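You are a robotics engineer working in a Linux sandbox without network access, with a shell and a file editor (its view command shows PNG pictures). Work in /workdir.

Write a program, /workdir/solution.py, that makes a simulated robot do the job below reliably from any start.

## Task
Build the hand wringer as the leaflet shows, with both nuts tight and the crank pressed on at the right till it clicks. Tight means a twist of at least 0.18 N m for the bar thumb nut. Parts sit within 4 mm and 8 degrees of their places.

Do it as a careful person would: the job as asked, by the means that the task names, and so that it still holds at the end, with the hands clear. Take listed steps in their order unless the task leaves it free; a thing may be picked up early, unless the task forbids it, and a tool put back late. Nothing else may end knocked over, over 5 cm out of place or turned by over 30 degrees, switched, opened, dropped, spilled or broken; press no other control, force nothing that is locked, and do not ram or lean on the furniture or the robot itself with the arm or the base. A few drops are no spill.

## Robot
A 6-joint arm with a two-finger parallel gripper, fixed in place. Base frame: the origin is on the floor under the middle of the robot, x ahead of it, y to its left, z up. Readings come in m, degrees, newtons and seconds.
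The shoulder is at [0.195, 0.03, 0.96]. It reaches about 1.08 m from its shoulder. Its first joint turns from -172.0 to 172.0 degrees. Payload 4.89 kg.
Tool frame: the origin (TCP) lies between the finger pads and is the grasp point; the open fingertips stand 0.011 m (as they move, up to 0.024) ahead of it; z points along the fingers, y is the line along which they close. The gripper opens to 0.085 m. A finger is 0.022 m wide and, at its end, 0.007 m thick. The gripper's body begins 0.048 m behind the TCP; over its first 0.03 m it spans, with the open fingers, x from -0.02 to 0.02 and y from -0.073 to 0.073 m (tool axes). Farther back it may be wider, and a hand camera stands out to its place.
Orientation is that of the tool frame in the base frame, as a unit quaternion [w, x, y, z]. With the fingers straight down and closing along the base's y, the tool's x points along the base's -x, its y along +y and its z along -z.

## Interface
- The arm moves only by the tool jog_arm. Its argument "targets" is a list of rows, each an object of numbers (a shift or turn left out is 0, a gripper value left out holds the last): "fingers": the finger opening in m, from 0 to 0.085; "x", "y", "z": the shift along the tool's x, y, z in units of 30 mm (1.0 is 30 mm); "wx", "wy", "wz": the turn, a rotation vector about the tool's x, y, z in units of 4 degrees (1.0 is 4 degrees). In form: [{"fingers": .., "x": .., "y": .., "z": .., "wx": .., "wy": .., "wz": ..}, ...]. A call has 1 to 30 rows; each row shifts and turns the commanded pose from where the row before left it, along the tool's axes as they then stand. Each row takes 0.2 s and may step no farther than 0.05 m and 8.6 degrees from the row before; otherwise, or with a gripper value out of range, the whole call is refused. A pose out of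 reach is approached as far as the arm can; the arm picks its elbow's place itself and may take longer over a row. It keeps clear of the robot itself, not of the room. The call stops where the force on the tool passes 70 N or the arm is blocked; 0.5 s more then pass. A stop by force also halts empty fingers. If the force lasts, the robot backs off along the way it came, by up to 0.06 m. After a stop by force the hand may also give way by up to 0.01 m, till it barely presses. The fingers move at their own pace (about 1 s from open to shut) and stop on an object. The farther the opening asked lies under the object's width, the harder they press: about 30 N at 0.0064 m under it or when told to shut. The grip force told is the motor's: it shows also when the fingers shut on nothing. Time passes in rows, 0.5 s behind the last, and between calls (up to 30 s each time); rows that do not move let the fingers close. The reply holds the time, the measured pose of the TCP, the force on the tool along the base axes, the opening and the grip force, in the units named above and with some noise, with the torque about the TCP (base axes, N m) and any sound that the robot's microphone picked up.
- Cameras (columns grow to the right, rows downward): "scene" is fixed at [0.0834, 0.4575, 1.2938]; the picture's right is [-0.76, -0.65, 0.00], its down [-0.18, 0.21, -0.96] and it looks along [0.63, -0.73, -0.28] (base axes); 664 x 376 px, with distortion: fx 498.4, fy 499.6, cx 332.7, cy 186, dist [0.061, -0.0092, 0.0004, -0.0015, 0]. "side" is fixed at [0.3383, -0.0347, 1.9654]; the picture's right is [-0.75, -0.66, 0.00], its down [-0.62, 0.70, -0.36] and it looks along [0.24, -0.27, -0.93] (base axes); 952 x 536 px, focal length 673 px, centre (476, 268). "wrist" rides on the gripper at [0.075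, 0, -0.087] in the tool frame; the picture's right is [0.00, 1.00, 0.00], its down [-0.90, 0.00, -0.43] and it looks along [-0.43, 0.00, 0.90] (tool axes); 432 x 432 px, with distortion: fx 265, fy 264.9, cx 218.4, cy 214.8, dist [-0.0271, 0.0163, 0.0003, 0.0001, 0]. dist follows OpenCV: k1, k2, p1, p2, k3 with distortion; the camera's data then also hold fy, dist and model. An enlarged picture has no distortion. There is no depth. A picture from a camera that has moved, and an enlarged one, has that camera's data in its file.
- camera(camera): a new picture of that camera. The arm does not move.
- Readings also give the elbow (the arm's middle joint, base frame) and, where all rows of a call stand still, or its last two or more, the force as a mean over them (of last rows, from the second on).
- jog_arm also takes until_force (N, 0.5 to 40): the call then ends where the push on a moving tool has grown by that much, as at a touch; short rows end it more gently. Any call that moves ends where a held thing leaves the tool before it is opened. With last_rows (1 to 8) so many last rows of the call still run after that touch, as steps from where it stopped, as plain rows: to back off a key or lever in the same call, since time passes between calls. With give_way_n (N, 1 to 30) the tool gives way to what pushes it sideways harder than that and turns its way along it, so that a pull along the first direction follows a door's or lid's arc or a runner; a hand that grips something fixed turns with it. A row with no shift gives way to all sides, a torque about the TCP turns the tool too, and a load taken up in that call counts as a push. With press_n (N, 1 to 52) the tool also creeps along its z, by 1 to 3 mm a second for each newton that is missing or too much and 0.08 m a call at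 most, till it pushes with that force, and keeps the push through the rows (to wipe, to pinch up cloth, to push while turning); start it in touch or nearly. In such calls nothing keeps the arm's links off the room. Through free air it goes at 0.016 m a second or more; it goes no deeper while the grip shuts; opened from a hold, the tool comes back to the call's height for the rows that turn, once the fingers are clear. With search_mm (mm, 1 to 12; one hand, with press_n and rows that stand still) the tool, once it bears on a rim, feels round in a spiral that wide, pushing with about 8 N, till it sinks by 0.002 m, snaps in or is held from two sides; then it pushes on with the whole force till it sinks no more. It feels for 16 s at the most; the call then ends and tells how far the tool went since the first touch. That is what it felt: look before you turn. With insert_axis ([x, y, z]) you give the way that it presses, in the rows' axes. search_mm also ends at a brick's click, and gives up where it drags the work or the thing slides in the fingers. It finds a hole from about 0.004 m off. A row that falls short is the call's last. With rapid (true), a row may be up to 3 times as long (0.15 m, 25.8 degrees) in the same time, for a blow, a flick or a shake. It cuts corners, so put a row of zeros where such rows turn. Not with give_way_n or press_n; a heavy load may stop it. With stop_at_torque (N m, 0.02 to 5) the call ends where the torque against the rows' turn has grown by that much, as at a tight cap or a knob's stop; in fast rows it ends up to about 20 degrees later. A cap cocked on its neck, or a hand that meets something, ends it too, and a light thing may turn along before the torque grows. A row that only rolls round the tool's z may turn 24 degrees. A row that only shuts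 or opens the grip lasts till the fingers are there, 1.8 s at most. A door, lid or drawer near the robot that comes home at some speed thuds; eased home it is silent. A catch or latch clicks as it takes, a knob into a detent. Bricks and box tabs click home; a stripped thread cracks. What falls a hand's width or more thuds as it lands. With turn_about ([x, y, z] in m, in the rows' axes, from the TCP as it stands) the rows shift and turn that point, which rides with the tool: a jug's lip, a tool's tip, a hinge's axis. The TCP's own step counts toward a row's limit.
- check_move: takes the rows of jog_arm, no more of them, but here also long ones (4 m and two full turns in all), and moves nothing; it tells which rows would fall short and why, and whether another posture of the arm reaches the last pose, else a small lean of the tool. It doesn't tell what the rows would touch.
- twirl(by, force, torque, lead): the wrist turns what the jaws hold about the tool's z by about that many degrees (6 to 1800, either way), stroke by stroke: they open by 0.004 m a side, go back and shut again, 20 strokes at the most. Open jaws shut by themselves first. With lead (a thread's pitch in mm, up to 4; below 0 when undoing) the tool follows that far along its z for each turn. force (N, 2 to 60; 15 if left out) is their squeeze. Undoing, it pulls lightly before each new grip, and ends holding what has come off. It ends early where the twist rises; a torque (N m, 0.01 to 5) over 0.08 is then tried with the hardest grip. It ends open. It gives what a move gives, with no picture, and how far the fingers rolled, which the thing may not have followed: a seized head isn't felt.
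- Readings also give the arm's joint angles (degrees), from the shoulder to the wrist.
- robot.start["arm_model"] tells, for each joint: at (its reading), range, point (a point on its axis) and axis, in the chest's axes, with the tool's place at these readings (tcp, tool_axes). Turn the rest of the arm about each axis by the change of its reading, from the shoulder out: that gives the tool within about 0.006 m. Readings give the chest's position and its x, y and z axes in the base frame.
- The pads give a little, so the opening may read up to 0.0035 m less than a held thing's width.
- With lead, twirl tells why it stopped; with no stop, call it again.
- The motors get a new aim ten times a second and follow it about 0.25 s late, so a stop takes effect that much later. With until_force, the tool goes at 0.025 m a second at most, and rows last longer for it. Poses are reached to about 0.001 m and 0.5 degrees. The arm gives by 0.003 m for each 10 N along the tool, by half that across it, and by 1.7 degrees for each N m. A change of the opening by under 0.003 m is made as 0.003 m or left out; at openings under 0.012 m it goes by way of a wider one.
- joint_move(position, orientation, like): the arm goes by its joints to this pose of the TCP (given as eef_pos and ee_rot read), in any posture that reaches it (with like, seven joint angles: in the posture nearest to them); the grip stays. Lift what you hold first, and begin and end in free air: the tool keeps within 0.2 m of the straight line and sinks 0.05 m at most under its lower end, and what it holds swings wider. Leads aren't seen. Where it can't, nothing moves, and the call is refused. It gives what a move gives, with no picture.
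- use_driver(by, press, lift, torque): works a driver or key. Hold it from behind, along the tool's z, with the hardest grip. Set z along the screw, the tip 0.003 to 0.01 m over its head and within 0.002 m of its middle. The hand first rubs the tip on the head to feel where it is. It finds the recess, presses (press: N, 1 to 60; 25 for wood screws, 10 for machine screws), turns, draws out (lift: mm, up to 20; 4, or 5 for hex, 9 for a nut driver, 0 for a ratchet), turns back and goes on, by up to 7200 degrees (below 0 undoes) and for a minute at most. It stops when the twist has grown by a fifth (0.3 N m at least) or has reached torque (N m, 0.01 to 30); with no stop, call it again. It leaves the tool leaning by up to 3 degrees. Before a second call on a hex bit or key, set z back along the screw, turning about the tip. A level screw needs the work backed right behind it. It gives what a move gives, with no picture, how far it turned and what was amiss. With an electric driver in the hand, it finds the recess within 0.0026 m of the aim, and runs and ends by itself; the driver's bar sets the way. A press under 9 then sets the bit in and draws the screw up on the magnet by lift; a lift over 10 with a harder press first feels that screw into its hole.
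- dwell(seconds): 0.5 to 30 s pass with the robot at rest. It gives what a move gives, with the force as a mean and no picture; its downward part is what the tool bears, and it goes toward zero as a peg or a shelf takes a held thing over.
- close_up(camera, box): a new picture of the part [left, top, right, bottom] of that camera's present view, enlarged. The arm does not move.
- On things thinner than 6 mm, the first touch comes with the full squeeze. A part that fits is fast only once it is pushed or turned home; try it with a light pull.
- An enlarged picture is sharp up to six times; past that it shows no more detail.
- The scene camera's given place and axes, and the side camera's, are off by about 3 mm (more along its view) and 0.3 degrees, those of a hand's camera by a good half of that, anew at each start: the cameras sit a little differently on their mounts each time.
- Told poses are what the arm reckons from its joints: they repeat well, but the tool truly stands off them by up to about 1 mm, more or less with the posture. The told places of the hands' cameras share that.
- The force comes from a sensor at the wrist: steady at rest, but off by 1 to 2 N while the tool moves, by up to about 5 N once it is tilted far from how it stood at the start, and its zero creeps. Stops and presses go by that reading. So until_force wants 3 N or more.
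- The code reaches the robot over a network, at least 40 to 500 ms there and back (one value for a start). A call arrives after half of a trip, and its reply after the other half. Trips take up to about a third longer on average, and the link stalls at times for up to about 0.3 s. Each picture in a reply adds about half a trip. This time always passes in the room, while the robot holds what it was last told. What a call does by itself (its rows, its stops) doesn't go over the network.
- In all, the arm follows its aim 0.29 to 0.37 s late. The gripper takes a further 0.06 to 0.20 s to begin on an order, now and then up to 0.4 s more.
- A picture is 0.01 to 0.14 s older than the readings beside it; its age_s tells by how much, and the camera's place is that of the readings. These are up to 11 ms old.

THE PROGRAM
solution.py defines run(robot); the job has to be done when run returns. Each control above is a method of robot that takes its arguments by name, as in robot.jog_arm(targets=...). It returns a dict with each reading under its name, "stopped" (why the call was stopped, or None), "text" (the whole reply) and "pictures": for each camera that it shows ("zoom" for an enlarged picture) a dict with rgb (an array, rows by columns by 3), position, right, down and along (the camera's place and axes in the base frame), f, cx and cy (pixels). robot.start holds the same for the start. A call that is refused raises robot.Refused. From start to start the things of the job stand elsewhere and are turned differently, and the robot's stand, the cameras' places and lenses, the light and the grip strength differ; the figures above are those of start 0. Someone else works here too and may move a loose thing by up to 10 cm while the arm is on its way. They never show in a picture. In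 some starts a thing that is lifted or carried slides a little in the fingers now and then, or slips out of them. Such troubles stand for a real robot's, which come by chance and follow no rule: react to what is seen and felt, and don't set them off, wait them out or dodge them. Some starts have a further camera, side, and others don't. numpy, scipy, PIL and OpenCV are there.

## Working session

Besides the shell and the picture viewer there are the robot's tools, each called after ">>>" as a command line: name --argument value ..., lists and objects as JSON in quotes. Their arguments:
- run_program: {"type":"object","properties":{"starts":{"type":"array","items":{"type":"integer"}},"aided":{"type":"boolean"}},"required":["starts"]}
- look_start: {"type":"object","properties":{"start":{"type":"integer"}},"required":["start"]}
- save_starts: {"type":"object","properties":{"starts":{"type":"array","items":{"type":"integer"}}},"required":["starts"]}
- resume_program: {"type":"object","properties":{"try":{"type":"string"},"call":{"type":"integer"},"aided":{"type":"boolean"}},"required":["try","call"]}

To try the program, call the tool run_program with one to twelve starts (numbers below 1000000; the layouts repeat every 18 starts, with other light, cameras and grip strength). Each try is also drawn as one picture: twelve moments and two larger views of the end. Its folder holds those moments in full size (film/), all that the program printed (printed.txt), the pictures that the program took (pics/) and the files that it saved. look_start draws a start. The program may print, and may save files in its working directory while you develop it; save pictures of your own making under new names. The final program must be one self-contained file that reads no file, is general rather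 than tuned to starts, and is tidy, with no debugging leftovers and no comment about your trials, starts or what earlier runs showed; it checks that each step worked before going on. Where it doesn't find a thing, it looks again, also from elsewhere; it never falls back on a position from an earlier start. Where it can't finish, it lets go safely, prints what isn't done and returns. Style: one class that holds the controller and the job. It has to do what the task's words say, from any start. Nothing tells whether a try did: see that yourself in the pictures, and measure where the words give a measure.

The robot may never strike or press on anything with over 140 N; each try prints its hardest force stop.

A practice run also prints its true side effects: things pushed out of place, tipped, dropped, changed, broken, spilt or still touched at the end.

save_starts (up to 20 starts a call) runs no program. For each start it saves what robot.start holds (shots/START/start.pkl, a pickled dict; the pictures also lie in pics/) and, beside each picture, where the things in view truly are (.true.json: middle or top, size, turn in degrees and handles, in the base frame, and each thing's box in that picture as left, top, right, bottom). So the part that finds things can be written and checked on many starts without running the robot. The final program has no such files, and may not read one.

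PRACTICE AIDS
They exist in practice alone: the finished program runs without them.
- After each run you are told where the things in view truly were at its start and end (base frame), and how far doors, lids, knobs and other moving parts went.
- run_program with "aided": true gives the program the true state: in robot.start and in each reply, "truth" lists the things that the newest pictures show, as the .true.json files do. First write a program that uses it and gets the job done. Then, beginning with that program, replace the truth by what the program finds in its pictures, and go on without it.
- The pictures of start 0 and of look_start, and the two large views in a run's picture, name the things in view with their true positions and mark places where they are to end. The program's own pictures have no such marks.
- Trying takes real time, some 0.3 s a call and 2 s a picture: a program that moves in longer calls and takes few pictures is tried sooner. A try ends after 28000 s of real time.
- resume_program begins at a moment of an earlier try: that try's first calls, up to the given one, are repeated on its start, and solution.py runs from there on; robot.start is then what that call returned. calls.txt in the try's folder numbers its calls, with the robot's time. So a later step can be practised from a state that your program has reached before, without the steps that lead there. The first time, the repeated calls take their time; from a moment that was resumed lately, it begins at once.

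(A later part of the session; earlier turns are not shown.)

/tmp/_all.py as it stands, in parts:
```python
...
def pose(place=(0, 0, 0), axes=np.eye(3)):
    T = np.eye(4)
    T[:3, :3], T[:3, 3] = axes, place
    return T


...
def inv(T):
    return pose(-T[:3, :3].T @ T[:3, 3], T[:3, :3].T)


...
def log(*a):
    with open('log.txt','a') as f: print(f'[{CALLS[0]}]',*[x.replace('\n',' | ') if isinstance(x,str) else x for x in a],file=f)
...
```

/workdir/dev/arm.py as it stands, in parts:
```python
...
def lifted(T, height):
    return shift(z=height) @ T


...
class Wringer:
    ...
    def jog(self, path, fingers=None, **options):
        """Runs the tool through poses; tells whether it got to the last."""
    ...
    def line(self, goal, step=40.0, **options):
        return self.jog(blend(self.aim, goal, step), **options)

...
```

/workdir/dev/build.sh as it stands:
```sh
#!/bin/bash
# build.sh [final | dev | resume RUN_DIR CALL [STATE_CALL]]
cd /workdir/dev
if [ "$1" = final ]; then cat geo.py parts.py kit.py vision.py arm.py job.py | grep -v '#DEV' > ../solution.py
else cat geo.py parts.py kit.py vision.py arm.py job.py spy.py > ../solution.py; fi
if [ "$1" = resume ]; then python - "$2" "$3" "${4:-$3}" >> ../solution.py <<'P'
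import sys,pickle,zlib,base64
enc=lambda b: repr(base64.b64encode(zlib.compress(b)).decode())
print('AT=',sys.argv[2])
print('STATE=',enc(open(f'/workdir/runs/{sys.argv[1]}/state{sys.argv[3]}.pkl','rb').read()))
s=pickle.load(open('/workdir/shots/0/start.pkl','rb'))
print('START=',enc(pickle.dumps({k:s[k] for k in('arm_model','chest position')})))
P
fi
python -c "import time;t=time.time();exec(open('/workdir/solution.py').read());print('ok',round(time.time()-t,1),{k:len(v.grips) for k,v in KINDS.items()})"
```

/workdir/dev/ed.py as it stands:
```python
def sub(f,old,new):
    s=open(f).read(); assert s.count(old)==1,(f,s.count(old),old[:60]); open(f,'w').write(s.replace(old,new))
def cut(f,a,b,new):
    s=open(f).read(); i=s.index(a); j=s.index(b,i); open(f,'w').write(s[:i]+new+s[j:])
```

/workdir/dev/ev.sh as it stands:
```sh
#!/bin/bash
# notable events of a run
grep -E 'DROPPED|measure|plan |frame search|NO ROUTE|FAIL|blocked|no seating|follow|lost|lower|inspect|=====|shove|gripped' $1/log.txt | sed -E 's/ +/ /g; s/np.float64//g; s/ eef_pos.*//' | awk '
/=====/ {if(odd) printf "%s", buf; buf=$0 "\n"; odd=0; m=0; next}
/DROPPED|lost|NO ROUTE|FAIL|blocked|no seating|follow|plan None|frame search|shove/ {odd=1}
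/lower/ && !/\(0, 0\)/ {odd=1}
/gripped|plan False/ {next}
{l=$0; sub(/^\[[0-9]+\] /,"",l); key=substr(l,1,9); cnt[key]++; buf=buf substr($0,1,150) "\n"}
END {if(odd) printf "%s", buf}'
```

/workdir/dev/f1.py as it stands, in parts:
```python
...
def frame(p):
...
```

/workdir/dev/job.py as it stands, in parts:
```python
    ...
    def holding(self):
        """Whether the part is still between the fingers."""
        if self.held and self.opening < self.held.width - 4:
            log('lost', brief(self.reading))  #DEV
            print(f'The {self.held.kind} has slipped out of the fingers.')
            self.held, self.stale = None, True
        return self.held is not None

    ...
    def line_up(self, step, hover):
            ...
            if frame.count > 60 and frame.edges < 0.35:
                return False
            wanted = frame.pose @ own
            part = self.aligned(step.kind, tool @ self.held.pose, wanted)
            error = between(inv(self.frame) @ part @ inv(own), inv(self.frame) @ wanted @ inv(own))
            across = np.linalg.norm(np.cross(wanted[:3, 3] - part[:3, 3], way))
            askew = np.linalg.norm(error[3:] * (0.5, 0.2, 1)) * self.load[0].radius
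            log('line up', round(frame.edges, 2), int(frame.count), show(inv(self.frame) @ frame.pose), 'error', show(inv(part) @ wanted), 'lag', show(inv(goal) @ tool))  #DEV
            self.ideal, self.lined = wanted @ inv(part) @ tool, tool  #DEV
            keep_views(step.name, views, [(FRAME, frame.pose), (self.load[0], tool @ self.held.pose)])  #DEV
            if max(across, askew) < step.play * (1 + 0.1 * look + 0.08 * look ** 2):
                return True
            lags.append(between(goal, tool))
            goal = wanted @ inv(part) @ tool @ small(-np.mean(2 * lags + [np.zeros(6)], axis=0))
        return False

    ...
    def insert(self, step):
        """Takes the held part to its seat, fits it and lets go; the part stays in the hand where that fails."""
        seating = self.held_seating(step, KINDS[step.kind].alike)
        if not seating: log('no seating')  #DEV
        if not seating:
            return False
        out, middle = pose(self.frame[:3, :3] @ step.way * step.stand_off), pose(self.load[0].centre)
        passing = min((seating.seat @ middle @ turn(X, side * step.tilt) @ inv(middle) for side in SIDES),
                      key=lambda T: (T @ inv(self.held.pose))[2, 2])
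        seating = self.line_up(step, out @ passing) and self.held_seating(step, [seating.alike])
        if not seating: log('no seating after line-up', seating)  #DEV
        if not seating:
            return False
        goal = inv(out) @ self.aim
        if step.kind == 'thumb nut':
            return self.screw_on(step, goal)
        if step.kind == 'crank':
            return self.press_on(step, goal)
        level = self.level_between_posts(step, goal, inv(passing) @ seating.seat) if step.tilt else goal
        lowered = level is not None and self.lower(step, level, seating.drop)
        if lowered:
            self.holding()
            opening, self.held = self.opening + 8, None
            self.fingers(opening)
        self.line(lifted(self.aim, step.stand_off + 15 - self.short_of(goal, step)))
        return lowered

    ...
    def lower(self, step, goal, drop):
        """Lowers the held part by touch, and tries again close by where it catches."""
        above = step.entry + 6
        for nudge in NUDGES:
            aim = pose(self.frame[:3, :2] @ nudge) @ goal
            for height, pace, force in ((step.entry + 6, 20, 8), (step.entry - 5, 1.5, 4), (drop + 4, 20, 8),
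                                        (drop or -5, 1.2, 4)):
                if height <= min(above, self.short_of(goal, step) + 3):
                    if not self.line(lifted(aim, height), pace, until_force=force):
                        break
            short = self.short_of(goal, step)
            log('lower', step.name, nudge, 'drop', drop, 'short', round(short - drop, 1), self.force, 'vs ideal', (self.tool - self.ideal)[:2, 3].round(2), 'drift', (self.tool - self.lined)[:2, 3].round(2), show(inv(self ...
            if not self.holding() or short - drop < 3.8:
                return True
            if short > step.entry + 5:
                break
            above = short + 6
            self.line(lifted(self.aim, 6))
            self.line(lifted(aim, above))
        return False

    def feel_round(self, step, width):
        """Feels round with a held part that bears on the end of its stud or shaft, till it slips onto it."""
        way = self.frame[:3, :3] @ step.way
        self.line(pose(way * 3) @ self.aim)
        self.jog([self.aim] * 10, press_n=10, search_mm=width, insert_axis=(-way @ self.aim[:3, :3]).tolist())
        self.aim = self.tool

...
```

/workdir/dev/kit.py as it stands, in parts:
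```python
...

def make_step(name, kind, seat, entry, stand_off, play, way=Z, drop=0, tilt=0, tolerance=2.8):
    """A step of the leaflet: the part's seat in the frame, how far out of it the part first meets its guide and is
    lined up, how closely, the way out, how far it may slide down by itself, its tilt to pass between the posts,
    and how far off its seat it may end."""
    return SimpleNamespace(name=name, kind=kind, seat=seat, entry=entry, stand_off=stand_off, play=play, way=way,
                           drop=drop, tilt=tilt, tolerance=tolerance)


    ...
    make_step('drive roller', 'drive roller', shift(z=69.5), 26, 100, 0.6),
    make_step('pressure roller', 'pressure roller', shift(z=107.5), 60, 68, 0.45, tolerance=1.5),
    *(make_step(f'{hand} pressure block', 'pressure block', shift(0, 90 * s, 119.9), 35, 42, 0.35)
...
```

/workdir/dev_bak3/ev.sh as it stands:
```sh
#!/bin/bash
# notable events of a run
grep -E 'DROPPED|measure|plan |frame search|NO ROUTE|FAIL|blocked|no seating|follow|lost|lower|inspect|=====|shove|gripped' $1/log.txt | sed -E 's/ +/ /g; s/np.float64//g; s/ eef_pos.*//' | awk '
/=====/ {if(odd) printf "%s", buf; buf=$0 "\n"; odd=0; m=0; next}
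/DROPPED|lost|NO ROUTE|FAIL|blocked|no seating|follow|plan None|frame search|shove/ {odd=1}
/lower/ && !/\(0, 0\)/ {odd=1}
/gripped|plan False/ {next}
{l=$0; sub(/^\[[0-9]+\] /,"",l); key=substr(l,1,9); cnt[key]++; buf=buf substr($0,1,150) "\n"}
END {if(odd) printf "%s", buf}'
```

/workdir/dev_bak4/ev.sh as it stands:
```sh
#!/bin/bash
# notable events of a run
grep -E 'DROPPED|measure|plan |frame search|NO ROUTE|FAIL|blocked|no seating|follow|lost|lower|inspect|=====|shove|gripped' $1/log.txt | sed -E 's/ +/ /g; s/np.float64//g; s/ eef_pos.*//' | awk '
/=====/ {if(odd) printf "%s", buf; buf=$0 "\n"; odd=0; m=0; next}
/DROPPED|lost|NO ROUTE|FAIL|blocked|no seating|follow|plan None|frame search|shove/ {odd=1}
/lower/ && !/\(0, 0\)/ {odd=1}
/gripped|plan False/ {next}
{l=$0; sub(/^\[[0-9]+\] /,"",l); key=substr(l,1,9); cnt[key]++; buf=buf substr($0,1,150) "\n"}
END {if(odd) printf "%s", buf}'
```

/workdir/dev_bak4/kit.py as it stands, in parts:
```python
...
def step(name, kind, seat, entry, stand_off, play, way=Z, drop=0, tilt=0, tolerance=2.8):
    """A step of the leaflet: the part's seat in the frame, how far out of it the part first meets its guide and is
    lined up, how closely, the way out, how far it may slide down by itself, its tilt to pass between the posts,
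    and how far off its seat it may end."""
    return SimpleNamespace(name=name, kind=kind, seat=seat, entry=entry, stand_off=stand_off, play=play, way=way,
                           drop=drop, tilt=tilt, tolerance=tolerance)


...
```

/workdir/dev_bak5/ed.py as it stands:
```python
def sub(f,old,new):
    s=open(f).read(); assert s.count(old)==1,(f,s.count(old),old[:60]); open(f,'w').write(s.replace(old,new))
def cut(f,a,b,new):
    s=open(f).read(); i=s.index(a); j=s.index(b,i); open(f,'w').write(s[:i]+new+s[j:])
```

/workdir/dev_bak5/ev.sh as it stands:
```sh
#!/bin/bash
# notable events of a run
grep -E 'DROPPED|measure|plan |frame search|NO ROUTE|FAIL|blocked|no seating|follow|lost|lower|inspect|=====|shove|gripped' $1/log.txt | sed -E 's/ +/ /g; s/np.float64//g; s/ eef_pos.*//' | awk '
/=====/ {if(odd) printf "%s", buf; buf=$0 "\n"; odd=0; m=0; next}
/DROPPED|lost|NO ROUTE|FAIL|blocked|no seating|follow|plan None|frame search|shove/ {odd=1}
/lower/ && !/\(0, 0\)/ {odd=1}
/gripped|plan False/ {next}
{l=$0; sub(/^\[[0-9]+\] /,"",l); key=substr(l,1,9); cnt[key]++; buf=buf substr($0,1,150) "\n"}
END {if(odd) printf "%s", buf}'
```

>>> resume_program --try "runs/030_start110" --call 169

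```text
start 110: the program ran to its end; ended at 1369 s after 706 calls; force stops 0; side effects: none; picture: runs/031_start110/film.png
truly, at the start (base frame, m): drip pan middle [0.358, -0.307, 0.901], turned 86.0 degrees; bearing block middle [0.35, -0.146, 0.905], turned 156.0 degrees; pressure block middle [0.443, -0.178, 0.909], turned 64.0 degrees; bearing block middle [0.46, -0.225, 0.905], turned -87.0 degrees; pressure block middle [0.6, -0.09, 0.909], turned -5.0 degrees; drive roller middle [0.49, 0.07, 0.915], turned -90.0 degrees; pressure roller middle [0.49, -0.01, 0.915], turned -90.0 degrees; top bar middle [0.524, -0.686, 0.904], turned -175.0 degrees; bar thumb nut middle [0.472, -0.552, 0.899], turned -170.0 degrees; bar thumb nut middle [0.631, -0.561, 0.899], turned 107.0 degrees; wringer crank middle [0.454, -0.484, 0.903], turned 15.0 degrees; hand wringer leaflet middle [0.75, -0.07, 1.013], turned -90.0 degrees
truly, at the end (base frame, m): drip pan middle [0.55, -0.25, 0.916], turned 91.0 degrees; bearing block middle [0.551, -0.339, 0.955], turned 90.0 degrees; pressure block middle [0.443, -0.178, 0.909], turned 64.0 degrees; bearing block middle [0.551, -0.159, 0.955], turned -90.0 degrees; pressure block middle [0.6, -0.09, 0.909], turned -5.0 degrees; drive roller middle [0.551, -0.261, 0.962], turned -180.0 degrees; pressure roller middle [0.55, -0.25, 0.999], turned 180.0 degrees; top bar middle [0.524, -0.687, 0.904], turned -175.0 degrees; bar thumb nut middle [0.472, -0.552, 0.899], turned -170.0 degrees; bar thumb nut middle [0.631, -0.561, 0.899], turned 107.0 degrees; wringer crank middle [0.454, -0.484, 0.903], turned 14.0 degrees; wringer frame middle [0.55, -0.25, 0.98], turned -90.0 degrees; hand wringer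 work board middle [0.49, -0.28, 0.896], turned -90.0 degrees
truly, parts that move: counter zero key slides from 0 (shut) to 3 (open) mm: -0 at the start, -0 to -0 on the way, -0 at the end; clothes peg jaw turns from 0 (shut) to 16 (open) degrees: -0 at the start, -0 to -0 on the way, -0 at the end; token counter switch turns from 0 (shut) to 40 (open) degrees: -0 at the start, -0 to -0 on the way, -0 at the end
```

```bash
cd /workdir; grep -E "lower|inspect|measure|plan N|shove|blocked|no seat" runs/031_start110/log.txt | sed -E 's/pressure roller//; s/drop 0//; s/ +/ /g; s/ \/ [^)]*\)/)/' | cut -c1-140 | head -70
```

```text
[177] measure 3 0.8 0.9 (-60.5 240.0 22.3) 3.0
[195] lower (0, 0) short -0.1 [-0.5 -0.2 -2.3] vs ideal [ 0.01 -0.13] drift [-0.17 -0.13] (0.1 -0.1 0.5)
[203] inspect 3 0.9 437 (-0.6 0.1 -0.3) 0.7
[209] measure 3 0.8 0.91 (-0.7 0.2 107.3) 88.2
[230] lower (0, 0) short 0.5 [-0.4 -0.2 -2. ] vs ideal [ 0.1 -0.09] drift [ 0.17 -0.3 ] (0.2 0.0 0.8)
[238] inspect 3 0.9 440 (0.3 0.2 -0.3) 0.4
[244] measure 3 0.8 0.9 (0.4 0.2 107.3) 88.2
[265] lower (0, 0) short 0.2 [-0.1 -0.5 -1.6] vs ideal [-0.02 -0.68] drift [ 0.07 -0.98] (0.3 -0.5 0.7)
[273] inspect 3 0.9 435 (-0.5 -0.6 -0.4) 0.8
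[279] measure 3 0.8 0.91 (-0.6 -0.8 107.1) 88.0
[300] lower (0, 0) short 0.4 [-0.1 -0.3 -1.7] vs ideal [ 0.23 -0.41] drift [ 0.25 -0.12] (0.4 -0.3 0.9)
[308] inspect 3 0.9 433 (-0.3 -0.3 -0.4) 0.6
[314] measure 3 0.8 0.91 (-0.3 -0.3 106.9) 87.8
[338] lower (0, 0) short 1.4 [-0.2 0.3 -1.9] vs ideal [ 0.08 -0.2 ] drift [0.05 0.23] (0.3 0.0 0.9)
[346] inspect 3 0.91 437 (-0.0 0.0 -0.3) 0.4
[352] measure 3 0.81 0.9 (-0.2 0.0 106.9) 87.9
[376] lower (0, 0) short 0.5 [-0.5 0. -1.9] vs ideal [ 0.11 -0.34] drift [-0.14 0.07] (0.1 -0.1 0.8)
[384] inspect 3 0.91 439 (-0.4 -0.0 -0.3) 0.7
[390] measure 3 0.81 0.91 (-0.5 -0.1 106.9) 87.9
[408] lower (0, 0) short 1.1 [ 0. -0.2 -0.9] vs ideal [-0.28 -0.45] drift [-0.26 -0.33] (-0.0 -0.5 1.3)
[416] inspect 3 0.9 437 (-0.2 -0.5 -0.4) 0.7
[422] measure 3 0.81 0.9 (-0.4 -0.5 107.2) 88.2
[446] lower (0, 0) short 0.7 [ 0.1 -0.1 -2.4] vs ideal [-0.13 -0.29] drift [ 0.16 -0.37] (-0.1 0.1 0.7)
[454] inspect 3 0.91 438 (-0.2 0.1 -0.2) 0.6
[460] measure 3 0.81 0.91 (-0.3 0.2 107.1) 88.0
[481] lower (0, 0) short 0.6 [ 0.1 -0.5 -1.8] vs ideal [-0.42 -0.33] drift [-0.53 -0.11] (-0.2 -0.3 0.7)
[489] inspect 3 0.9 436 (-0.4 -0.0 -0.5) 0.8
[495] measure 3 0.8 0.92 (-0.2 -0.0 106.9) 87.8
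[516] lower (0, 0) short 1.0 [ 0. -0.2 -2.6] vs ideal [-0.35 -0.67] drift [ 0.12 -0.95] (-0.1 -0.4 0.9)
[524] inspect 3 0.9 437 (-0.4 -0.4 -0.5) 0.9
[530] measure 3 0.81 0.9 (-0.5 -0.6 107.1) 87.9
[551] lower (0, 0) short 0.2 [ 0.3 -0.1 -1.8] vs ideal [-0.61 -0.26] drift [-0.36 -0.59] (-0.5 0.1 0.6)
[559] inspect 3 0.91 437 (-0.4 -0.0 -0.4) 0.7
[565] measure 3 0.8 0.9 (-0.6 0.0 107.1) 88.0
[586] lower (0, 0) short 0.5 [ 0. -0.2 -2.1] vs ideal [-0.18 0.39] drift [0.13 0.25] (0.0 0.5 0.6)
[594] inspect 3 0.91 439 (-0.4 0.3 -0.5) 0.8
[600] measure 3 0.8 0.91 (-0.4 0.3 106.9) 87.9
[624] lower (0, 0) short 0.7 [ 0.5 0. -2. ] vs ideal [-0.2 -0.31] drift [-0.01 0.26] (0.1 -0.1 0.6)
[632] inspect 3 0.91 434 (-0.4 0.1 -0.4) 0.7
[638] measure 3 0.81 0.91 (-0.3 -0.2 107.1) 88.0
[659] lower (0, 0) short 0.4 [ 0.2 -0.1 -1.8] vs ideal [-0.66 -0.1 ] drift [-0.66 0.15] (-0.4 0.3 0.9)
[667] inspect 3 0.91 439 (-0.5 0.2 -0.4) 0.8
[673] measure 3 0.8 0.9 (-0.4 0.2 106.8) 87.8
[691] lower (0, 0) short 0.7 [ 0.4 -0.5 -1.1] vs ideal [-0.18 0.04] drift [ 0.13 -0.03] (0.0 0.2 1.1)
[699] inspect 3 0.91 438 (-0.2 0.1 -0.5) 0.8
[705] measure 3 0.8 0.9 (-0.3 0.1 107.1) 88.0
[723] lower (0, 0) short 0.8 [ 0.7 0.3 -1.8] vs ideal [-0.07 -0.82] drift [ 0.26 -0.63] (0.2 -0.8 1.2)
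[731] inspect 3 0.9 441 (-0.2 -0.8 -0.3) 0.9
[737] measure 3 0.81 0.89 (-0.1 -1.0 107.0) 87.9
[758] lower (0, 0) short 0.5 [ 0.4 -0.2 -1.6] vs ideal [-0.53 -0.13] drift [-0.26 -0.57] (-0.5 0.1 0.5)
[766] inspect 3 0.9 437 (-0.3 0.1 -0.4) 0.7
[772] measure 3 0.8 0.9 (-0.3 -0.1 106.9) 87.9
[793] lower (0, 0) short 1.1 [ 0.4 0.3 -2.3] vs ideal [-0.26 0.11] drift [-0.78 0.12] (-0.1 0.4 0.6)
[801] inspect 3 0.9 439 (-0.4 0.5 -0.5) 0.8
[807] measure 3 0.8 0.91 (-0.3 0.4 107.1) 88.0
[828] lower (0, 0) short 1.1 [ 0.2 -0.3 -1.9] vs ideal [-0.27 0.11] drift [0.22 0.12] (-0.2 0.2 0.9)
[836] inspect 3 0.9 436 (-0.3 0.0 -0.5) 0.7
[842] measure 3 0.8 0.91 (-0.3 0.2 107.2) 88.1
[866] lower (0, 0) short 1.1 [ 0.6 0.1 -2.3] vs ideal [ 0.05 -0.14] drift [ 0.11 -0.12] (0.2 0.0 1.1)
[874] inspect 3 0.91 436 (-0.2 0.0 -0.4) 0.7
```

```bash
cd /workdir/dev; export OMP_NUM_THREADS=1; python - <<'E'
from ed import *
sub('job.py','''        if lowered:
            self.holding()
''','''        if lowered:
            self.centre(step)
''')
sub('job.py','''    def feel_round(self, step, width):''','''    def centre(self, step):
        """Lifts the held part a little and lowers it anew till it lies within its end play."""
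        for _ in range(6):
            aside = (inv(self.frame @ step.seat) @ self.tool @ self.held.pose)[1, 3] if self.holding() else 0
            if abs(aside) < step.end_play:
                break
            log('centre', round(aside, 2))  #DEV
            goal = pose(-aside * self.frame[:3, 1]) @ self.tool
            self.jog([lifted(self.aim, 3), lifted(goal, 7)])
            self.line(lifted(goal, -5), 1.2, until_force=4)

    def feel_round(self, step, width):''')
sub('kit.py','''drop=0, tilt=0, tolerance=2.8):''','''drop=0, tilt=0, end_play=np.inf, tolerance=2.8):''')
sub('kit.py','''    and how far off its seat it may end."""''','''    how far it may lie to one side without being in the next parts' way, and how far off its seat it may end."""''')
sub('kit.py','''drop=drop, tilt=tilt, tolerance=tolerance)''','''drop=drop, tilt=tilt, end_play=end_play, tolerance=tolerance)''')
sub('kit.py','''0.45, tolerance=1.5)''','''0.45, end_play=0.3, tolerance=1.5)''')
sub('job.py','''            self.ideal, self.lined = wanted @ inv(part) @ tool, tool  #DEV
''','')
sub('job.py',''' 'vs ideal', (self.tool - self.ideal)[:2, 3].round(2), 'drift', (self.tool - self.lined)[:2, 3].round(2),''','')
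E
./build.sh
```

```text
ok 1.7 {'pressure roller': 260, 'drive roller': 260, 'top bar': 756, 'drip pan': 616, 'crank': 5536, 'pressure block': 3772, 'bearing block': 3764, 'thumb nut': 3960}
```

>>> run_program --starts '[128,140,126,129,141,142]'

```text
start 128: the program ran to its end; ended at 1233 s after 496 calls; force stops 0; side effects: none; picture: runs/032_start128/film.png
truly, at the start (base frame, m): drip pan middle [0.358, -0.307, 0.901], turned 86.0 degrees; bearing block middle [0.35, -0.146, 0.905], turned 156.0 degrees; pressure block middle [0.443, -0.178, 0.909], turned 64.0 degrees; bearing block middle [0.46, -0.225, 0.905], turned -87.0 degrees; pressure block middle [0.6, -0.09, 0.909], turned -5.0 degrees; drive roller middle [0.49, 0.07, 0.915], turned -90.0 degrees; pressure roller middle [0.49, -0.01, 0.915], turned -90.0 degrees; top bar middle [0.524, -0.686, 0.904], turned -175.0 degrees; bar thumb nut middle [0.472, -0.552, 0.899], turned -170.0 degrees; bar thumb nut middle [0.631, -0.561, 0.899], turned 107.0 degrees; wringer crank middle [0.454, -0.484, 0.903], turned 15.0 degrees; wringer frame middle [0.55, -0.25, 0.98], turned -90.0 degrees; hand wringer leaflet middle [0.75, -0.07, 1.013], turned -90.0 degrees; hand wringer work board middle [0.49, -0.28, 0.896], turned -90.0 degrees; order card middle [0.859, -0.279, 1.421], turned 167.0 degrees
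truly, at the end (base frame, m): drip pan middle [0.55, -0.25, 0.916], turned 90.0 degrees; bearing block middle [0.55, -0.34, 0.955], turned 90.0 degrees; pressure block middle [0.55, -0.34, 1.028], turned 90.0 degrees; bearing block middle [0.55, -0.16, 0.955], turned -90.0 degrees; pressure block middle [0.55, -0.16, 1.028], turned 90.0 degrees; drive roller middle [0.551, -0.262, 0.962], turned 180.0 degrees; pressure roller middle [0.55, -0.251, 0.999], turned 180.0 degrees; top bar middle [0.55, -0.251, 1.06], turned 90.0 degrees; bar thumb nut middle [0.527, -0.16, 1.065], turned -131.0 degrees; bar thumb nut middle [0.573, -0.34, 1.065], turned 136.0 degrees; wringer crank middle [0.55, -0.385, 0.939], turned 179.0 degrees; wringer frame middle [0.55, -0.25, 0.98], turned -90.0 degrees; hand wringer work board middle [0.49, -0.28, 0.896], turned -90.0 degrees
truly, parts that move: counter zero key slides from 0 (shut) to 3 (open) mm: -0 at the start, -0 to -0 on the way, -0 at the end; token counter switch turns from 0 (shut) to 40 (open) degrees: -0 at the start, -0 to -0 on the way, -0 at the end; clothes peg jaw turns from 0 (shut) to 16 (open) degrees: -0 at the start, -0 to -0 on the way, -0 at the end; ticket printer switch turns from 0 (shut) to 40 (open) degrees: 40 at the start, 40 to 40 on the way, 40 at the end; print key slides from 0 (shut) to 3 (open) mm: -0 at the start, -0 to -0 on the way, -0 at the end; token counter weighing pan slides from -2 (shut) to 24 (open) mm: 0 at the start, 0 to 0 on the way, 0 at the end
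The top bar has slipped out of the fingers.
built 11

start 140: the program ran to its end; ended at 1308 s after 568 calls; force stops 0; side effects: none; picture: runs/032_start140/film.png
truly, at the start (base frame, m): drip pan middle [0.345, -0.3, 0.901], turned -87.0 degrees; bearing block middle [0.309, -0.115, 0.905], turned 153.0 degrees; pressure block middle [0.451, -0.135, 0.909], turned 105.0 degrees; bearing block middle [0.4, -0.14, 0.905], turned 6.0 degrees; pressure block middle [0.557, -0.131, 0.909], turned -54.0 degrees; drive roller middle [0.44, 0.02, 0.915], turned -90.0 degrees; pressure roller middle [0.44, -0.06, 0.915], turned -90.0 degrees; top bar middle [0.423, -0.721, 0.905], turned -176.0 degrees; bar thumb nut middle [0.477, -0.628, 0.899], turned -102.0 degrees; bar thumb nut middle [0.615, -0.621, 0.887], turned 29.0 degrees; wringer crank middle [0.356, -0.512, 0.917], turned -75.0 degrees; hand wringer work board middle [0.44, -0.33, 0.896], turned -90.0 degrees; wringer frame middle [0.5, -0.3, 0.98], turned -90.0 degrees
truly, at the end (base frame, m): drip pan middle [0.5, -0.301, 0.916], turned -90.0 degrees; bearing block middle [0.501, -0.39, 0.955], turned 90.0 degrees; pressure block middle [0.5, -0.21, 1.028], turned 90.0 degrees; bearing block middle [0.501, -0.21, 0.955], turned 90.0 degrees; pressure block middle [0.5, -0.39, 1.029], turned 90.0 degrees; drive roller middle [0.501, -0.312, 0.962], turned 180.0 degrees; pressure roller middle [0.5, -0.3, 0.999], turned -180.0 degrees; top bar middle [0.5, -0.3, 1.06], turned 90.0 degrees; bar thumb nut middle [0.477, -0.21, 1.065], turned -69.0 degrees; bar thumb nut middle [0.523, -0.39, 1.065], turned -11.0 degrees; wringer crank middle [0.5, -0.435, 0.939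], turned -178.0 degrees; wringer frame middle [0.5, -0.3, 0.98], turned -90.0 degrees; hand wringer work board middle [0.44, -0.33, 0.896], turned -90.0 degrees
truly, parts that move: counter zero key slides from 0 (shut) to 3 (open) mm: -0 at the start, -0 to -0 on the way, -0 at the end; token counter switch turns from 0 (shut) to 40 (open) degrees: -0 at the start, -0 to -0 on the way, -0 at the end; ticket printer switch turns from 0 (shut) to 40 (open) degrees: 40 at the start, 40 to 40 on the way, 40 at the end; print key slides from 0 (shut) to 3 (open) mm: -0 at the start, -0 to -0 on the way, -0 at the end
The crank has slipped out of the fingers.
The crank has slipped out of the fingers.
built 11

start 126: the program ran to its end; ended at 1218 s after 563 calls; force stops 0; side effects: none; picture: runs/032_start126/film.png
truly, at the start (base frame, m): drip pan middle [0.544, -0.352, 0.901], turned 0.0 degrees; bearing block middle [0.502, -0.136, 0.905], turned -166.0 degrees; pressure block middle [0.676, -0.154, 0.909], turned 15.0 degrees; bearing block middle [0.603, -0.229, 0.905], turned 38.0 degrees; pressure block middle [0.761, -0.155, 0.909], turned 31.0 degrees; drive roller middle [0.64, 0.02, 0.915], turned -90.0 degrees; pressure roller middle [0.64, -0.06, 0.915], turned -90.0 degrees; top bar middle [0.692, -0.687, 0.905], turned -25.0 degrees; bar thumb nut middle [0.555, -0.602, 0.899], turned -109.0 degrees; bar thumb nut middle [0.729, -0.567, 0.899], turned 109.0 degrees; wringer crank middle [0.496, -0.512, 0.902], turned -12.0 degrees; wringer frame middle [0.7, -0.3, 0.98], turned -90.0 degrees; hand wringer work board middle [0.64, -0.33, 0.896], turned -90.0 degrees
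truly, at the end (base frame, m): drip pan middle [0.7, -0.301, 0.916], turned -90.0 degrees; bearing block middle [0.7, -0.39, 0.955], turned -90.0 degrees; pressure block middle [0.7, -0.21, 1.029], turned 90.0 degrees; bearing block middle [0.7, -0.21, 0.955], turned -90.0 degrees; pressure block middle [0.7, -0.39, 1.029], turned 90.0 degrees; drive roller middle [0.7, -0.312, 0.962], turned 180.0 degrees; pressure roller middle [0.699, -0.301, 0.999], turned -180.0 degrees; top bar middle [0.7, -0.301, 1.06], turned -90.0 degrees; bar thumb nut middle [0.677, -0.21, 1.065], turned -73.0 degrees; bar thumb nut middle [0.723, -0.39, 1.065], turned -60.0 degrees; wringer crank middle [0.7, -0.435, 0.939], turned 179.0 degrees; wringer frame middle [0.7, -0.3, 0.98], turned -90.0 degrees; hand wringer work board middle [0.64, -0.33, 0.896], turned -90.0 degrees
truly, parts that move: clothes peg jaw turns from 0 (shut) to 16 (open) degrees: -0 at the start, -0 to -0 on the way, -0 at the end; counter zero key slides from 0 (shut) to 3 (open) mm: -0 at the start, -0 to -0 on the way, -0 at the end; token counter switch turns from 0 (shut) to 40 (open) degrees: -0 at the start, -0 to -0 on the way, -0 at the end; ticket printer switch turns from 0 (shut) to 40 (open) degrees: 40 at the start, 40 to 40 on the way, 40 at the end; token counter weighing pan slides from -2 (shut) to 24 (open) mm: 0 at the start, 0 to 0 on the way, 0 at the end
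The thumb nut has slipped out of the fingers.
The thumb nut has slipped out of the fingers.
The thumb nut has slipped out of the fingers.
built 11

start 129: the program ran to its end; ended at 1098 s after 446 calls; force stops 0; side effects: none; picture: runs/032_start129/film.png
truly, at the start (base frame, m): drip pan middle [0.452, -0.313, 0.901], turned 102.0 degrees; bearing block middle [0.41, -0.177, 0.905], turned -73.0 degrees; pressure block middle [0.58, -0.09, 0.909], turned -95.0 degrees; bearing block middle [0.488, -0.11, 0.905], turned -80.0 degrees; pressure block middle [0.65, -0.09, 0.909], turned -5.0 degrees; drive roller middle [0.54, 0.07, 0.915], turned -90.0 degrees; pressure roller middle [0.54, -0.01, 0.915], turned -90.0 degrees; top bar middle [0.493, -0.686, 0.904], turned -26.0 degrees; bar thumb nut middle [0.472, -0.542, 0.899], turned -88.0 degrees; bar thumb nut middle [0.63, -0.567, 0.899], turned 88.0 degrees; wringer crank middle [0.438, -0.459, 0.903], turned 53.0 degrees; hand wringer work board middle [0.54, -0.28, 0.896], turned -90.0 degrees; wringer frame middle [0.6, -0.25, 0.98], turned -90.0 degrees
truly, at the end (base frame, m): drip pan middle [0.6, -0.251, 0.916], turned 90.0 degrees; bearing block middle [0.601, -0.16, 0.955], turned -90.0 degrees; pressure block middle [0.6, -0.34, 1.029], turned -90.0 degrees; bearing block middle [0.601, -0.34, 0.955], turned -90.0 degrees; pressure block middle [0.6, -0.16, 1.029], turned 90.0 degrees; drive roller middle [0.601, -0.262, 0.962], turned -180.0 degrees; pressure roller middle [0.6, -0.25, 0.999], turned -180.0 degrees; top bar middle [0.6, -0.25, 1.06], turned -90.0 degrees; bar thumb nut middle [0.577, -0.16, 1.065], turned -47.0 degrees; bar thumb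 nut middle [0.623, -0.34, 1.065], turned 111.0 degrees; wringer crank middle [0.601, -0.385, 0.939], turned -177.0 degrees; wringer frame middle [0.6, -0.25, 0.98], turned -90.0 degrees; hand wringer work board middle [0.54, -0.28, 0.896], turned -90.0 degrees
truly, parts that move: counter zero key slides from 0 (shut) to 3 (open) mm: -0 at the start, -0 to -0 on the way, -0 at the end; token counter switch turns from 0 (shut) to 40 (open) degrees: -0 at the start, -0 to -0 on the way, -0 at the end; ticket printer switch turns from 0 (shut) to 40 (open) degrees: 40 at the start, 40 to 40 on the way, 40 at the end; token counter weighing pan slides from -2 (shut) to 24 (open) mm: 0 at the start, 0 to 0 on the way, 0 at the end
built 11

start 141: the program ran to its end; ended at 1071 s after 458 calls; force stops 0; side effects: none; picture: runs/032_start141/film.png
truly, at the start (base frame, m): drip pan middle [0.498, -0.212, 0.901], turned -90.0 degrees; bearing block middle [0.448, -0.095, 0.905], turned 78.0 degrees; pressure block middle [0.619, -0.099, 0.909], turned -131.0 degrees; bearing block middle [0.55, -0.09, 0.905], turned 6.0 degrees; pressure block middle [0.727, -0.077, 0.909], turned -4.0 degrees; drive roller middle [0.59, 0.07, 0.915], turned -90.0 degrees; pressure roller middle [0.59, -0.01, 0.915], turned -90.0 degrees; top bar middle [0.515, -0.662, 0.905], turned 172.0 degrees; bar thumb nut middle [0.661, -0.533, 0.899], turned 151.0 degrees; bar thumb nut middle [0.683, -0.592, 0.899], turned -112.0 degrees; wringer crank middle [0.451, -0.448, 0.903], turned -14.0 degrees
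truly, at the end (base frame, m): drip pan middle [0.65, -0.25, 0.916], turned -90.0 degrees; bearing block middle [0.65, -0.34, 0.955], turned 90.0 degrees; pressure block middle [0.65, -0.16, 1.028], turned -90.0 degrees; bearing block middle [0.65, -0.16, 0.955], turned 90.0 degrees; pressure block middle [0.65, -0.34, 1.029], turned 90.0 degrees; drive roller middle [0.651, -0.262, 0.962], turned 180.0 degrees; pressure roller middle [0.65, -0.251, 0.999], turned 180.0 degrees; top bar middle [0.65, -0.25, 1.06], turned 90.0 degrees; bar thumb nut middle [0.627, -0.16, 1.065], turned 172.0 degrees; bar thumb nut middle [0.673, -0.34, 1.065], turned -75.0 degrees; wringer crank middle [0.65, -0.385, 0.939], turned -174.0 degrees; wringer frame middle [0.65, -0.25, 0.98], turned -90.0 degrees; hand wringer work board middle [0.59, -0.28, 0.896], turned -90.0 degrees
truly, parts that move: counter zero key slides from 0 (shut) to 3 (open) mm: -0 at the start, -0 to -0 on the way, -0 at the end; clothes peg jaw turns from 0 (shut) to 16 (open) degrees: -0 at the start, -0 to -0 on the way, -0 at the end; token counter switch turns from 0 (shut) to 40 (open) degrees: -0 at the start, -0 to -0 on the way, -0 at the end; spray bottle trigger turns from 0 (shut) to 20 (open) degrees: -0 at the start, -0 to -0 on the way, -0 at the end; token counter weighing pan slides from -2 (shut) to 24 (open) mm: 0 at the start, 0 to 0 on the way, 0 at the end; ticket printer switch turns from 0 (shut) to 40 (open) degrees: 40 at the start, 40 to 40 on the way, 40 at the end
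built 11

start 142: the program ran to its end; ended at 1219 s after 497 calls; force stops 0; side effects: none; picture: runs/032_start142/film.png
truly, at the start (base frame, m): drip pan middle [0.352, -0.429, 0.901], turned -96.0 degrees; bearing block middle [0.376, -0.176, 0.905], turned 44.0 degrees; pressure block middle [0.53, -0.19, 0.909], turned -95.0 degrees; bearing block middle [0.45, -0.229, 0.905], turned -151.0 degrees; pressure block middle [0.58, -0.206, 0.909], turned -38.0 degrees; drive roller middle [0.49, -0.03, 0.915], turned -90.0 degrees; pressure roller middle [0.49, -0.11, 0.915], turned -90.0 degrees; top bar middle [0.599, -0.724, 0.905], turned 89.0 degrees; bar thumb nut middle [0.488, -0.645, 0.899], turned 149.0 degrees; bar thumb nut middle [0.666, -0.652, 0.887], turned 12.0 degrees; wringer crank middle [0.478, -0.556, 0.903], turned 120.0 degrees; hand wringer work board middle [0.49, -0.38, 0.896], turned -90.0 degrees; wringer frame middle [0.55, -0.35, 0.98], turned -90.0 degrees
truly, at the end (base frame, m): drip pan middle [0.55, -0.349, 0.916], turned -90.0 degrees; bearing block middle [0.55, -0.439, 0.955], turned 90.0 degrees; pressure block middle [0.55, -0.26, 1.028], turned -90.0 degrees; bearing block middle [0.55, -0.26, 0.955], turned -90.0 degrees; pressure block middle [0.55, -0.44, 1.028], turned 90.0 degrees; drive roller middle [0.551, -0.362, 0.962], turned 180.0 degrees; pressure roller middle [0.55, -0.351, 0.999], turned -180.0 degrees; top bar middle [0.551, -0.351, 1.06], turned 90.0 degrees; bar thumb nut middle [0.527, -0.26, 1.065], turned -176.0 degrees; bar thumb nut middle [0.573, -0.44, 1.065], turned -21.0 degrees; wringer crank middle [0.55, -0.485, 0.939], turned -178.0 degrees; wringer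 frame middle [0.55, -0.35, 0.98], turned -90.0 degrees; hand wringer work board middle [0.49, -0.38, 0.896], turned -90.0 degrees
truly, parts that move: counter zero key slides from 0 (shut) to 3 (open) mm: -0 at the start, -0 to -0 on the way, -0 at the end; token counter switch turns from 0 (shut) to 40 (open) degrees: -0 at the start, -0 to -0 on the way, -0 at the end; moisture meter switch turns from 0 (shut) to 40 (open) degrees: -0 at the start, -0 to -0 on the way, -0 at the end; clothes peg jaw turns from 0 (shut) to 16 (open) degrees: -0 at the start, -0 to -0 on the way, -0 at the end; ticket printer switch turns from 0 (shut) to 40 (open) degrees: 40 at the start, 40 to 40 on the way, 40 at the end; print key slides from 0 (shut) to 3 (open) mm: -0 at the start, -0 to -0 on the way, -0 at the end; token counter weighing pan slides from -2 (shut) to 24 (open) mm: 0 at the start, 0 to 0 on the way, 0 at the end
built 11
```

```bash
cd /workdir; rm -rf dev_bak6; mkdir dev_bak6; cp dev/*.py dev/*.sh dev_bak6/; for f in runs/032_*/log.txt; do echo -n "$(basename $(dirname $f)): "; grep -h -E "centre|inspect pressure roller" $f | sed -E 's/.*\(/(/; s/\[[0-9]+\]//; s/ \/.*//' | tr '\n' ' '; echo " L$(grep -c 'lower left pressure' $f) R$(grep -c 'lower right pressure' $f) lowers $(grep -c ' lower ' $f) noseat $(grep -c 'no seating$' $f) noroute $(grep -c 'NO ROUTE' $f) twirls $(grep -c '^\[[0-9]*\] twirl' $f) torque-stops $(grep '^\[[0-9]*\] twirl' $f | grep -c 'torque asked') snap $(grep '!!' $f | grep -c snap)"; done; dev/ev.sh runs/032_start126 | cut -c1-110 | tail -32
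```

```text
032_start126: (-0.6 -0.4 0.2  L1 R1 lowers 8 noseat 0 noroute 1 twirls 8 torque-stops 4 snap 1
032_start128: (-0.6 -0.7 -0.3  L1 R1 lowers 10 noseat 0 noroute 0 twirls 10 torque-stops 5 snap 1
032_start129:  centre -0.36  centre 0.44 (-0.6 0.1 -0.4  L1 R1 lowers 8 noseat 0 noroute 0 twirls 8 torque-stops 4 snap 1
032_start140:  centre -0.34  centre -0.52 (-0.3 -0.2 -0.3  L1 R1 lowers 21 noseat 0 noroute 0 twirls 8 torque-stops 4 snap 1
032_start141: (-0.7 -0.8 -0.3  L1 R4 lowers 11 noseat 0 noroute 0 twirls 8 torque-stops 4 snap 1
032_start142: (-0.6 -0.1 -0.2  L1 R1 lowers 15 noseat 0 noroute 0 twirls 8 torque-stops 4 snap 1
[4] NO ROUTE (-271.3 -100.7 353.0 / -0.1 167.9 -0.1) (17.9 0.7 314.9 / 0.1 -165.1 0.1) [15.0, -inf]
[347] ===== right thumb nut 714.5
[353] measure thumb nut 3 0.75 0.67 (29.1 -266.7 8.6 / -0.2 0.1 -1.5) 1.8
[361] lost
[379] measure thumb nut 3 0.68 0.72 (70.1 -243.9 7.8 / -179.9 -1.8 -0.5) 0.9
[379] plan True 756.0
[389] !! jog_arm
[389] lost
[407] measure thumb nut 3 0.67 0.71 (66.7 -249.1 7.9 / 179.6 -9.6 0.8) 1.0
[407] plan True 797.1
[427] measure thumb nut 3 0.61 0.82 (-143.1 -1.0 13.1 / 39.8 -86.3 53.1) 0.0
[427] plan True 835.2
[437] !! jog_arm
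[437] lost
[455] measure thumb nut 3 0.75 0.8 (-109.4 114.7 13.5 / -16.3 -89.4 -8.6) 0.4
[455] plan True 874.1
[475] measure thumb nut 3 0.74 0.67 (-141.6 -1.2 8.1 / -0.2 0.1 17.6) 1.2
[508] inspect right thumb nut 3 0.58 497 (-0.2 -0.0 0.8 / -0.3 -0.2 0.0) 0.8
```

```bash
cd /workdir; for f in runs/032_*/log.txt; do echo -n "$(basename $(dirname $f)): "; grep -h -E "lower pressure roller|centre|inspect pressure roller" $f | sed -E 's/.*\(/(/; s/\[[0-9]+\]//; s/ \/ [-0-9.]+ [-0-9.]+//' | tr '\n' ' '; echo; done; dev/ev.sh runs/032_start140 | grep lower | cut -c1-130; dev/ev.sh runs/032_start142 | grep lower | cut -c1-130; grep -E "^\[[0-9]+\] (twirl|nut )" runs/032_start128/log.txt | sed -E 's/eef_pos.*fingers rolled/rolled/' | cut -c1-150
```

```text
032_start126: (0.6 0.2 1.0 -0.1) (-0.6 -0.4 0.2 -0.2) 1.0 
032_start128: (-0.0 0.3 0.6 0.1) (-0.6 -0.7 -0.3 0.0) 0.7 
032_start129: (0.7 -0.4 1.0 0.0)  centre -0.36  centre 0.44 (-0.6 0.1 -0.4 -0.0) 0.7 
032_start140: (1.0 -0.3 0.9 0.2)  centre -0.34  centre -0.52 (-0.3 -0.2 -0.3 0.1) 0.6 
032_start141: (-0.2 -0.1 0.7 0.1) (-0.7 -0.8 -0.3 0.1) 0.9 
032_start142: (-0.6 -0.1 0.8 -0.1) (-0.6 -0.1 -0.2 -0.0) 0.7 
[85] lower left bearing block (0, 0) drop 0 short 106.2 [ 0. -1.2 -0.2] (-0.4 -0.3 106.0 / 0.1 -0.7 -179.6)
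[89] lower left bearing block (0, 0.7) drop 0 short 106.3 [-0.3 -0.4 -1.1] (-0.8 1.1 106.1 / 0.1 0.3 179.8)
[95] lower left bearing block (0, -0.7) drop 0 short 1.6 [ 0.2 -1.4 -0.4] (-0.2 -0.7 1.2 / -0.7 0.1 -179.7)
[300] lower top bar (0, 0) drop 0 short 4.3 [ 0.4 -0.2 -1.3] (0.3 0.5 1.6 / -0.0 -0.1 0.0)
[304] lower top bar (0, 0.7) drop 0 short 4.1 [ 0.4 -0.1 -1.3] (0.4 0.2 1.4 / -0.0 0.1 0.0)
[308] lower top bar (0, -0.7) drop 0 short 4.2 [ 0.7 0. -1.6] (0.2 -0.2 1.5 / -0.0 0.2 -0.4)
[312] lower top bar (0.9, 0) drop 0 short 4.0 [ 0.6 0.5 -1.9] (0.3 -0.4 1.3 / -0.2 0.2 0.1)
[316] lower top bar (-0.9, 0) drop 0 short 4.2 [ 0. 0.5 -2.7] (-0.3 0.5 1.4 / -0.0 0.3 0.0)
[320] lower top bar (0, 1.5) drop 0 short 4.1 [ 1.2 -0.3 -3.3] (-0.1 0.8 1.3 / -0.0 0.2 -0.3)
[324] lower top bar (0, -1.5) drop 0 short 4.2 [ 0. 0.7 -1.8] (-0.3 -0.5 1.5 / 0.2 0.3 -0.2)
[328] lower top bar (1, 1) drop 0 short 4.2 [ 0.3 -0.3 -2. ] (0.6 0.9 1.5 / 0.1 0.1 0.0)
[332] lower top bar (-1, -1) drop 0 short 4.2 [ 1.1 -0.6 -2.5] (-0.3 -0.1 1.5 / 0.1 0.0 0.0)
[336] lower top bar (1, -1) drop 0 short 4.3 [ 0.8 0.1 -2.1] (-0.0 -0.9 1.6 / 0.1 0.5 0.0)
[340] lower top bar (-1, 1) drop 0 short 4.2 [ 0.9 -0.2 -2.2] (-0.4 0.8 1.4 / 0.1 0.0 0.0)
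[360] lower top bar (0, 0) drop 0 short 1.4 [ 0.2 0.8 -1.4] (0.4 -0.6 1.4 / -0.0 -0.1 0.1)
[55] lower drip pan (0, 0) drop 0 short 6.3 [0.4 0.1 0.7] (0.7 -2.0 6.2 / 0.9 2.9 -179.8)
[59] lower drip pan (0, 0.7) drop 0 short 5.5 [ 0.2 -1.2 -1.9] (-1.2 -0.4 5.8 / -0.8 4.5 -179.9)
[62] lower drip pan (0, -0.7) drop 0 short 6.8 [ 0.9 -0.2 -1.1] (0.3 -0.6 6.9 / -0.3 4.0 -179.5)
[66] lower drip pan (0.9, 0) drop 0 short 1.3 [ 0.2 0. -0.5] (-0.1 -0.6 1.4 / 0.4 3.9 -179.9)
[177] lower drive roller (0, 0) drop 0 short 4.5 [-0.2 -0.4 0. ] (-0.1 -0.6 3.3 / -0.1 0.1 -0.3)
[181] lower drive roller (0, 0.7) drop 0 short 4.9 [-0.7 -0.9 -0.9] (0.7 0.4 3.7 / 0.4 0.2 0.2)
[185] lower drive roller (0, -0.7) drop 0 short 4.2 [-0.6 0.1 -0.8] (0.7 0.1 3.0 / 0.2 -0.3 0.3)
[189] lower drive roller (0.9, 0) drop 0 short 5.6 [-2.3 0.6 -0.9] (1.0 0.2 4.5 / 1.0 0.5 0.1)
[193] lower drive roller (-0.9, 0) drop 0 short 3.7 [-0.3 -0.1 -0.8] (0.7 0.7 2.5 / -0.1 -0.1 0.4)
[380] nut touch 7.2 [0.  0.  0.7]
[381] twirl rolled: 700.0 | strokes: 5
[382] nut 0.63 (0.3 0.2 5.2 / 0.0 0.2 -0.0)
[384] twirl rolled: 900.0 | strokes: 6
[385] nut 0.67 (0.5 -0.2 3.3 / 0.0 0.3 -0.0)
[387] twirl rolled: 542.0 | strokes: 6 | stopped: the twist at the wrist rose to the torque asked for
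[388] nut 0.56 (-0.2 0.4 1.9 / -0.1 -0.2 0.0)
[390] twirl rolled: 1.0 | strokes: 2 | stopped: the twist at the wrist rose to the torque asked for
[391] nut 0.56 (-0.2 0.4 1.7 / -0.1 -0.3 0.0)
[419] nut touch 8.3 [-0.1  0.2  0.6]
[420] twirl rolled: 700.0 | strokes: 5
[421] nut 0.63 (0.3 -0.1 5.6 / 0.0 0.2 0.0)
[423] twirl rolled: 910.0 | strokes: 6
[424] nut 0.58 (0.1 -0.3 2.8 / 0.1 0.2 0.0)
[426] twirl rolled: 542.0 | strokes: 6 | stopped: the twist at the wrist rose to the torque asked for
[427] nut 0.65 (-0.4 0.3 1.8 / -0.1 -0.2 0.0)
[429] twirl rolled: 120.0 | strokes: 3
[430] nut 0.65 (0.4 0.1 1.7 / -0.1 0.2 0.0)
[432] twirl rolled: 0.0 | strokes: 2 | stopped: the twist at the wrist rose to the torque asked for
[433] nut 0.64 (0.5 0.1 1.6 / -0.2 0.2 0.0)
[435] twirl rolled: 0.0 | strokes: 2 | stopped: the twist at the wrist rose to the torque asked for
[436] nut 0.61 (0.4 0.2 1.3 / -0.2 0.2 0.0)
```

```bash
cd /workdir; for f in runs/032_*/log.txt; do echo "$(basename $(dirname $f)): "; awk '/===== pressure roller/{a=1} /===== left pressure/{a=0} a' $f | grep -E "last look|line up|held" | sed -E 's/ lag.*//; s/last look.*grip/grip/' | tail -4 | cut -c1-130; awk '/===== pressure roller/{a=1} /===== left pressure/{a=0} a' $f | grep "last look" | sed 's/.*grip/grip/'; done
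```

```text
032_start126: 
[188] held [0.85] 373 (0.1 -0.1 0.6 / -0.5 0.0 -0.0) 37.7
[188] line up 0.91 499 (0.1 0.3 0.3 / 0.0 -0.0 -0.0) error (-0.7 0.8 -0.7 / 0.4 -0.0 -0.3)
[191] held [0.87] 372 (-0.0 -0.0 0.1 / -0.0 0.0 0.0) 37.7
[191] line up 0.9 504 (0.1 0.2 0.4 / 0.0 -0.0 -0.0) error (-0.5 -0.1 -0.5 / -0.0 -0.0 0.2)
grip (0.0 0.0 15.7 / 127.3 127.3 0.0) 52
032_start128: 
[209] grip (0.0 0.0 15.7 / 127.3 127.3 0.0) 52
[216] held [0.9, 0.9, 0.9, 0.9, 0.9] 360 (-0.0 -0.5 -0.4 / 0.3 0.0 -0.1) 37.7
[220] held [0.89] 361 (0.0 0.5 0.4 / 0.2 0.0 -0.0) 37.7
[220] line up 0.9 490 (0.2 0.4 0.3 / 0.0 -0.0 -0.0) error (0.1 0.2 -0.8 / -0.2 -0.0 -0.1)
grip (0.0 0.0 15.7 / 127.3 127.3 0.0) 52
032_start129: 
[175] grip (0.0 0.0 15.7 / 127.3 127.3 0.0) 52
[182] held [0.92, 0.92, 0.92, 0.92, 0.92] 391 (0.2 -0.7 0.8 / -0.2 0.1 -0.1) 37.6
[186] held [0.9] 393 (0.0 -0.1 0.6 / -0.3 0.1 -0.0) 37.6
[186] line up 0.91 491 (0.6 0.2 0.2 / -0.0 -0.0 0.0) error (0.2 -0.4 -0.8 / 0.4 -0.0 -0.0)
grip (0.0 0.0 15.7 / 127.3 127.3 0.0) 52
032_start140: 
[189] held [0.87] 358 (0.0 0.3 0.3 / 0.2 -0.0 -0.0) 37.7
[189] line up 0.89 492 (0.6 -0.1 0.1 / 0.0 -0.0 0.0) error (0.6 -0.6 -0.2 / 0.1 0.0 0.3)
[192] held [0.87] 359 (-0.0 0.1 0.0 / -0.1 -0.0 -0.0) 37.7
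[192] line up 0.89 496 (0.5 -0.0 0.2 / 0.0 -0.0 -0.0) error (-0.1 0.4 0.2 / 0.2 0.0 -0.2)
grip (0.0 0.0 15.7 / 127.3 127.3 0.0) 52
032_start141: 
[192] held [0.86] 351 (0.1 0.2 0.2 / 0.0 -0.0 -0.1) 37.4
[192] line up 0.87 500 (0.2 0.2 0.1 / 0.0 -0.0 0.0) error (0.2 0.6 0.2 / 0.1 -0.0 0.4)
[195] held [0.86] 350 (0.0 0.0 -0.0 / 0.0 -0.0 -0.0) 37.4
[195] line up 0.87 501 (0.0 0.0 0.3 / 0.0 -0.0 0.0) error (0.2 0.4 -0.0 / -0.0 -0.0 -0.1)
grip (0.0 0.0 15.7 / 127.3 127.3 0.0) 52
032_start142: 
[221] held [0.9] 351 (0.1 -0.0 0.4 / 0.1 -0.0 -0.0) 37.6
[221] line up 0.91 451 (-0.1 0.0 0.2 / 0.0 -0.0 0.0) error (-0.6 -0.2 1.3 / -0.7 0.0 0.1)
[224] held [0.91] 351 (0.0 0.0 -0.0 / 0.0 -0.0 0.0) 37.6
[224] line up 0.91 451 (-0.1 0.0 0.1 / 0.0 -0.0 -0.0) error (-0.1 -0.1 0.3 / -0.2 -0.0 0.1)
grip (0.0 0.0 15.7 / 127.3 127.3 0.0) 52
```

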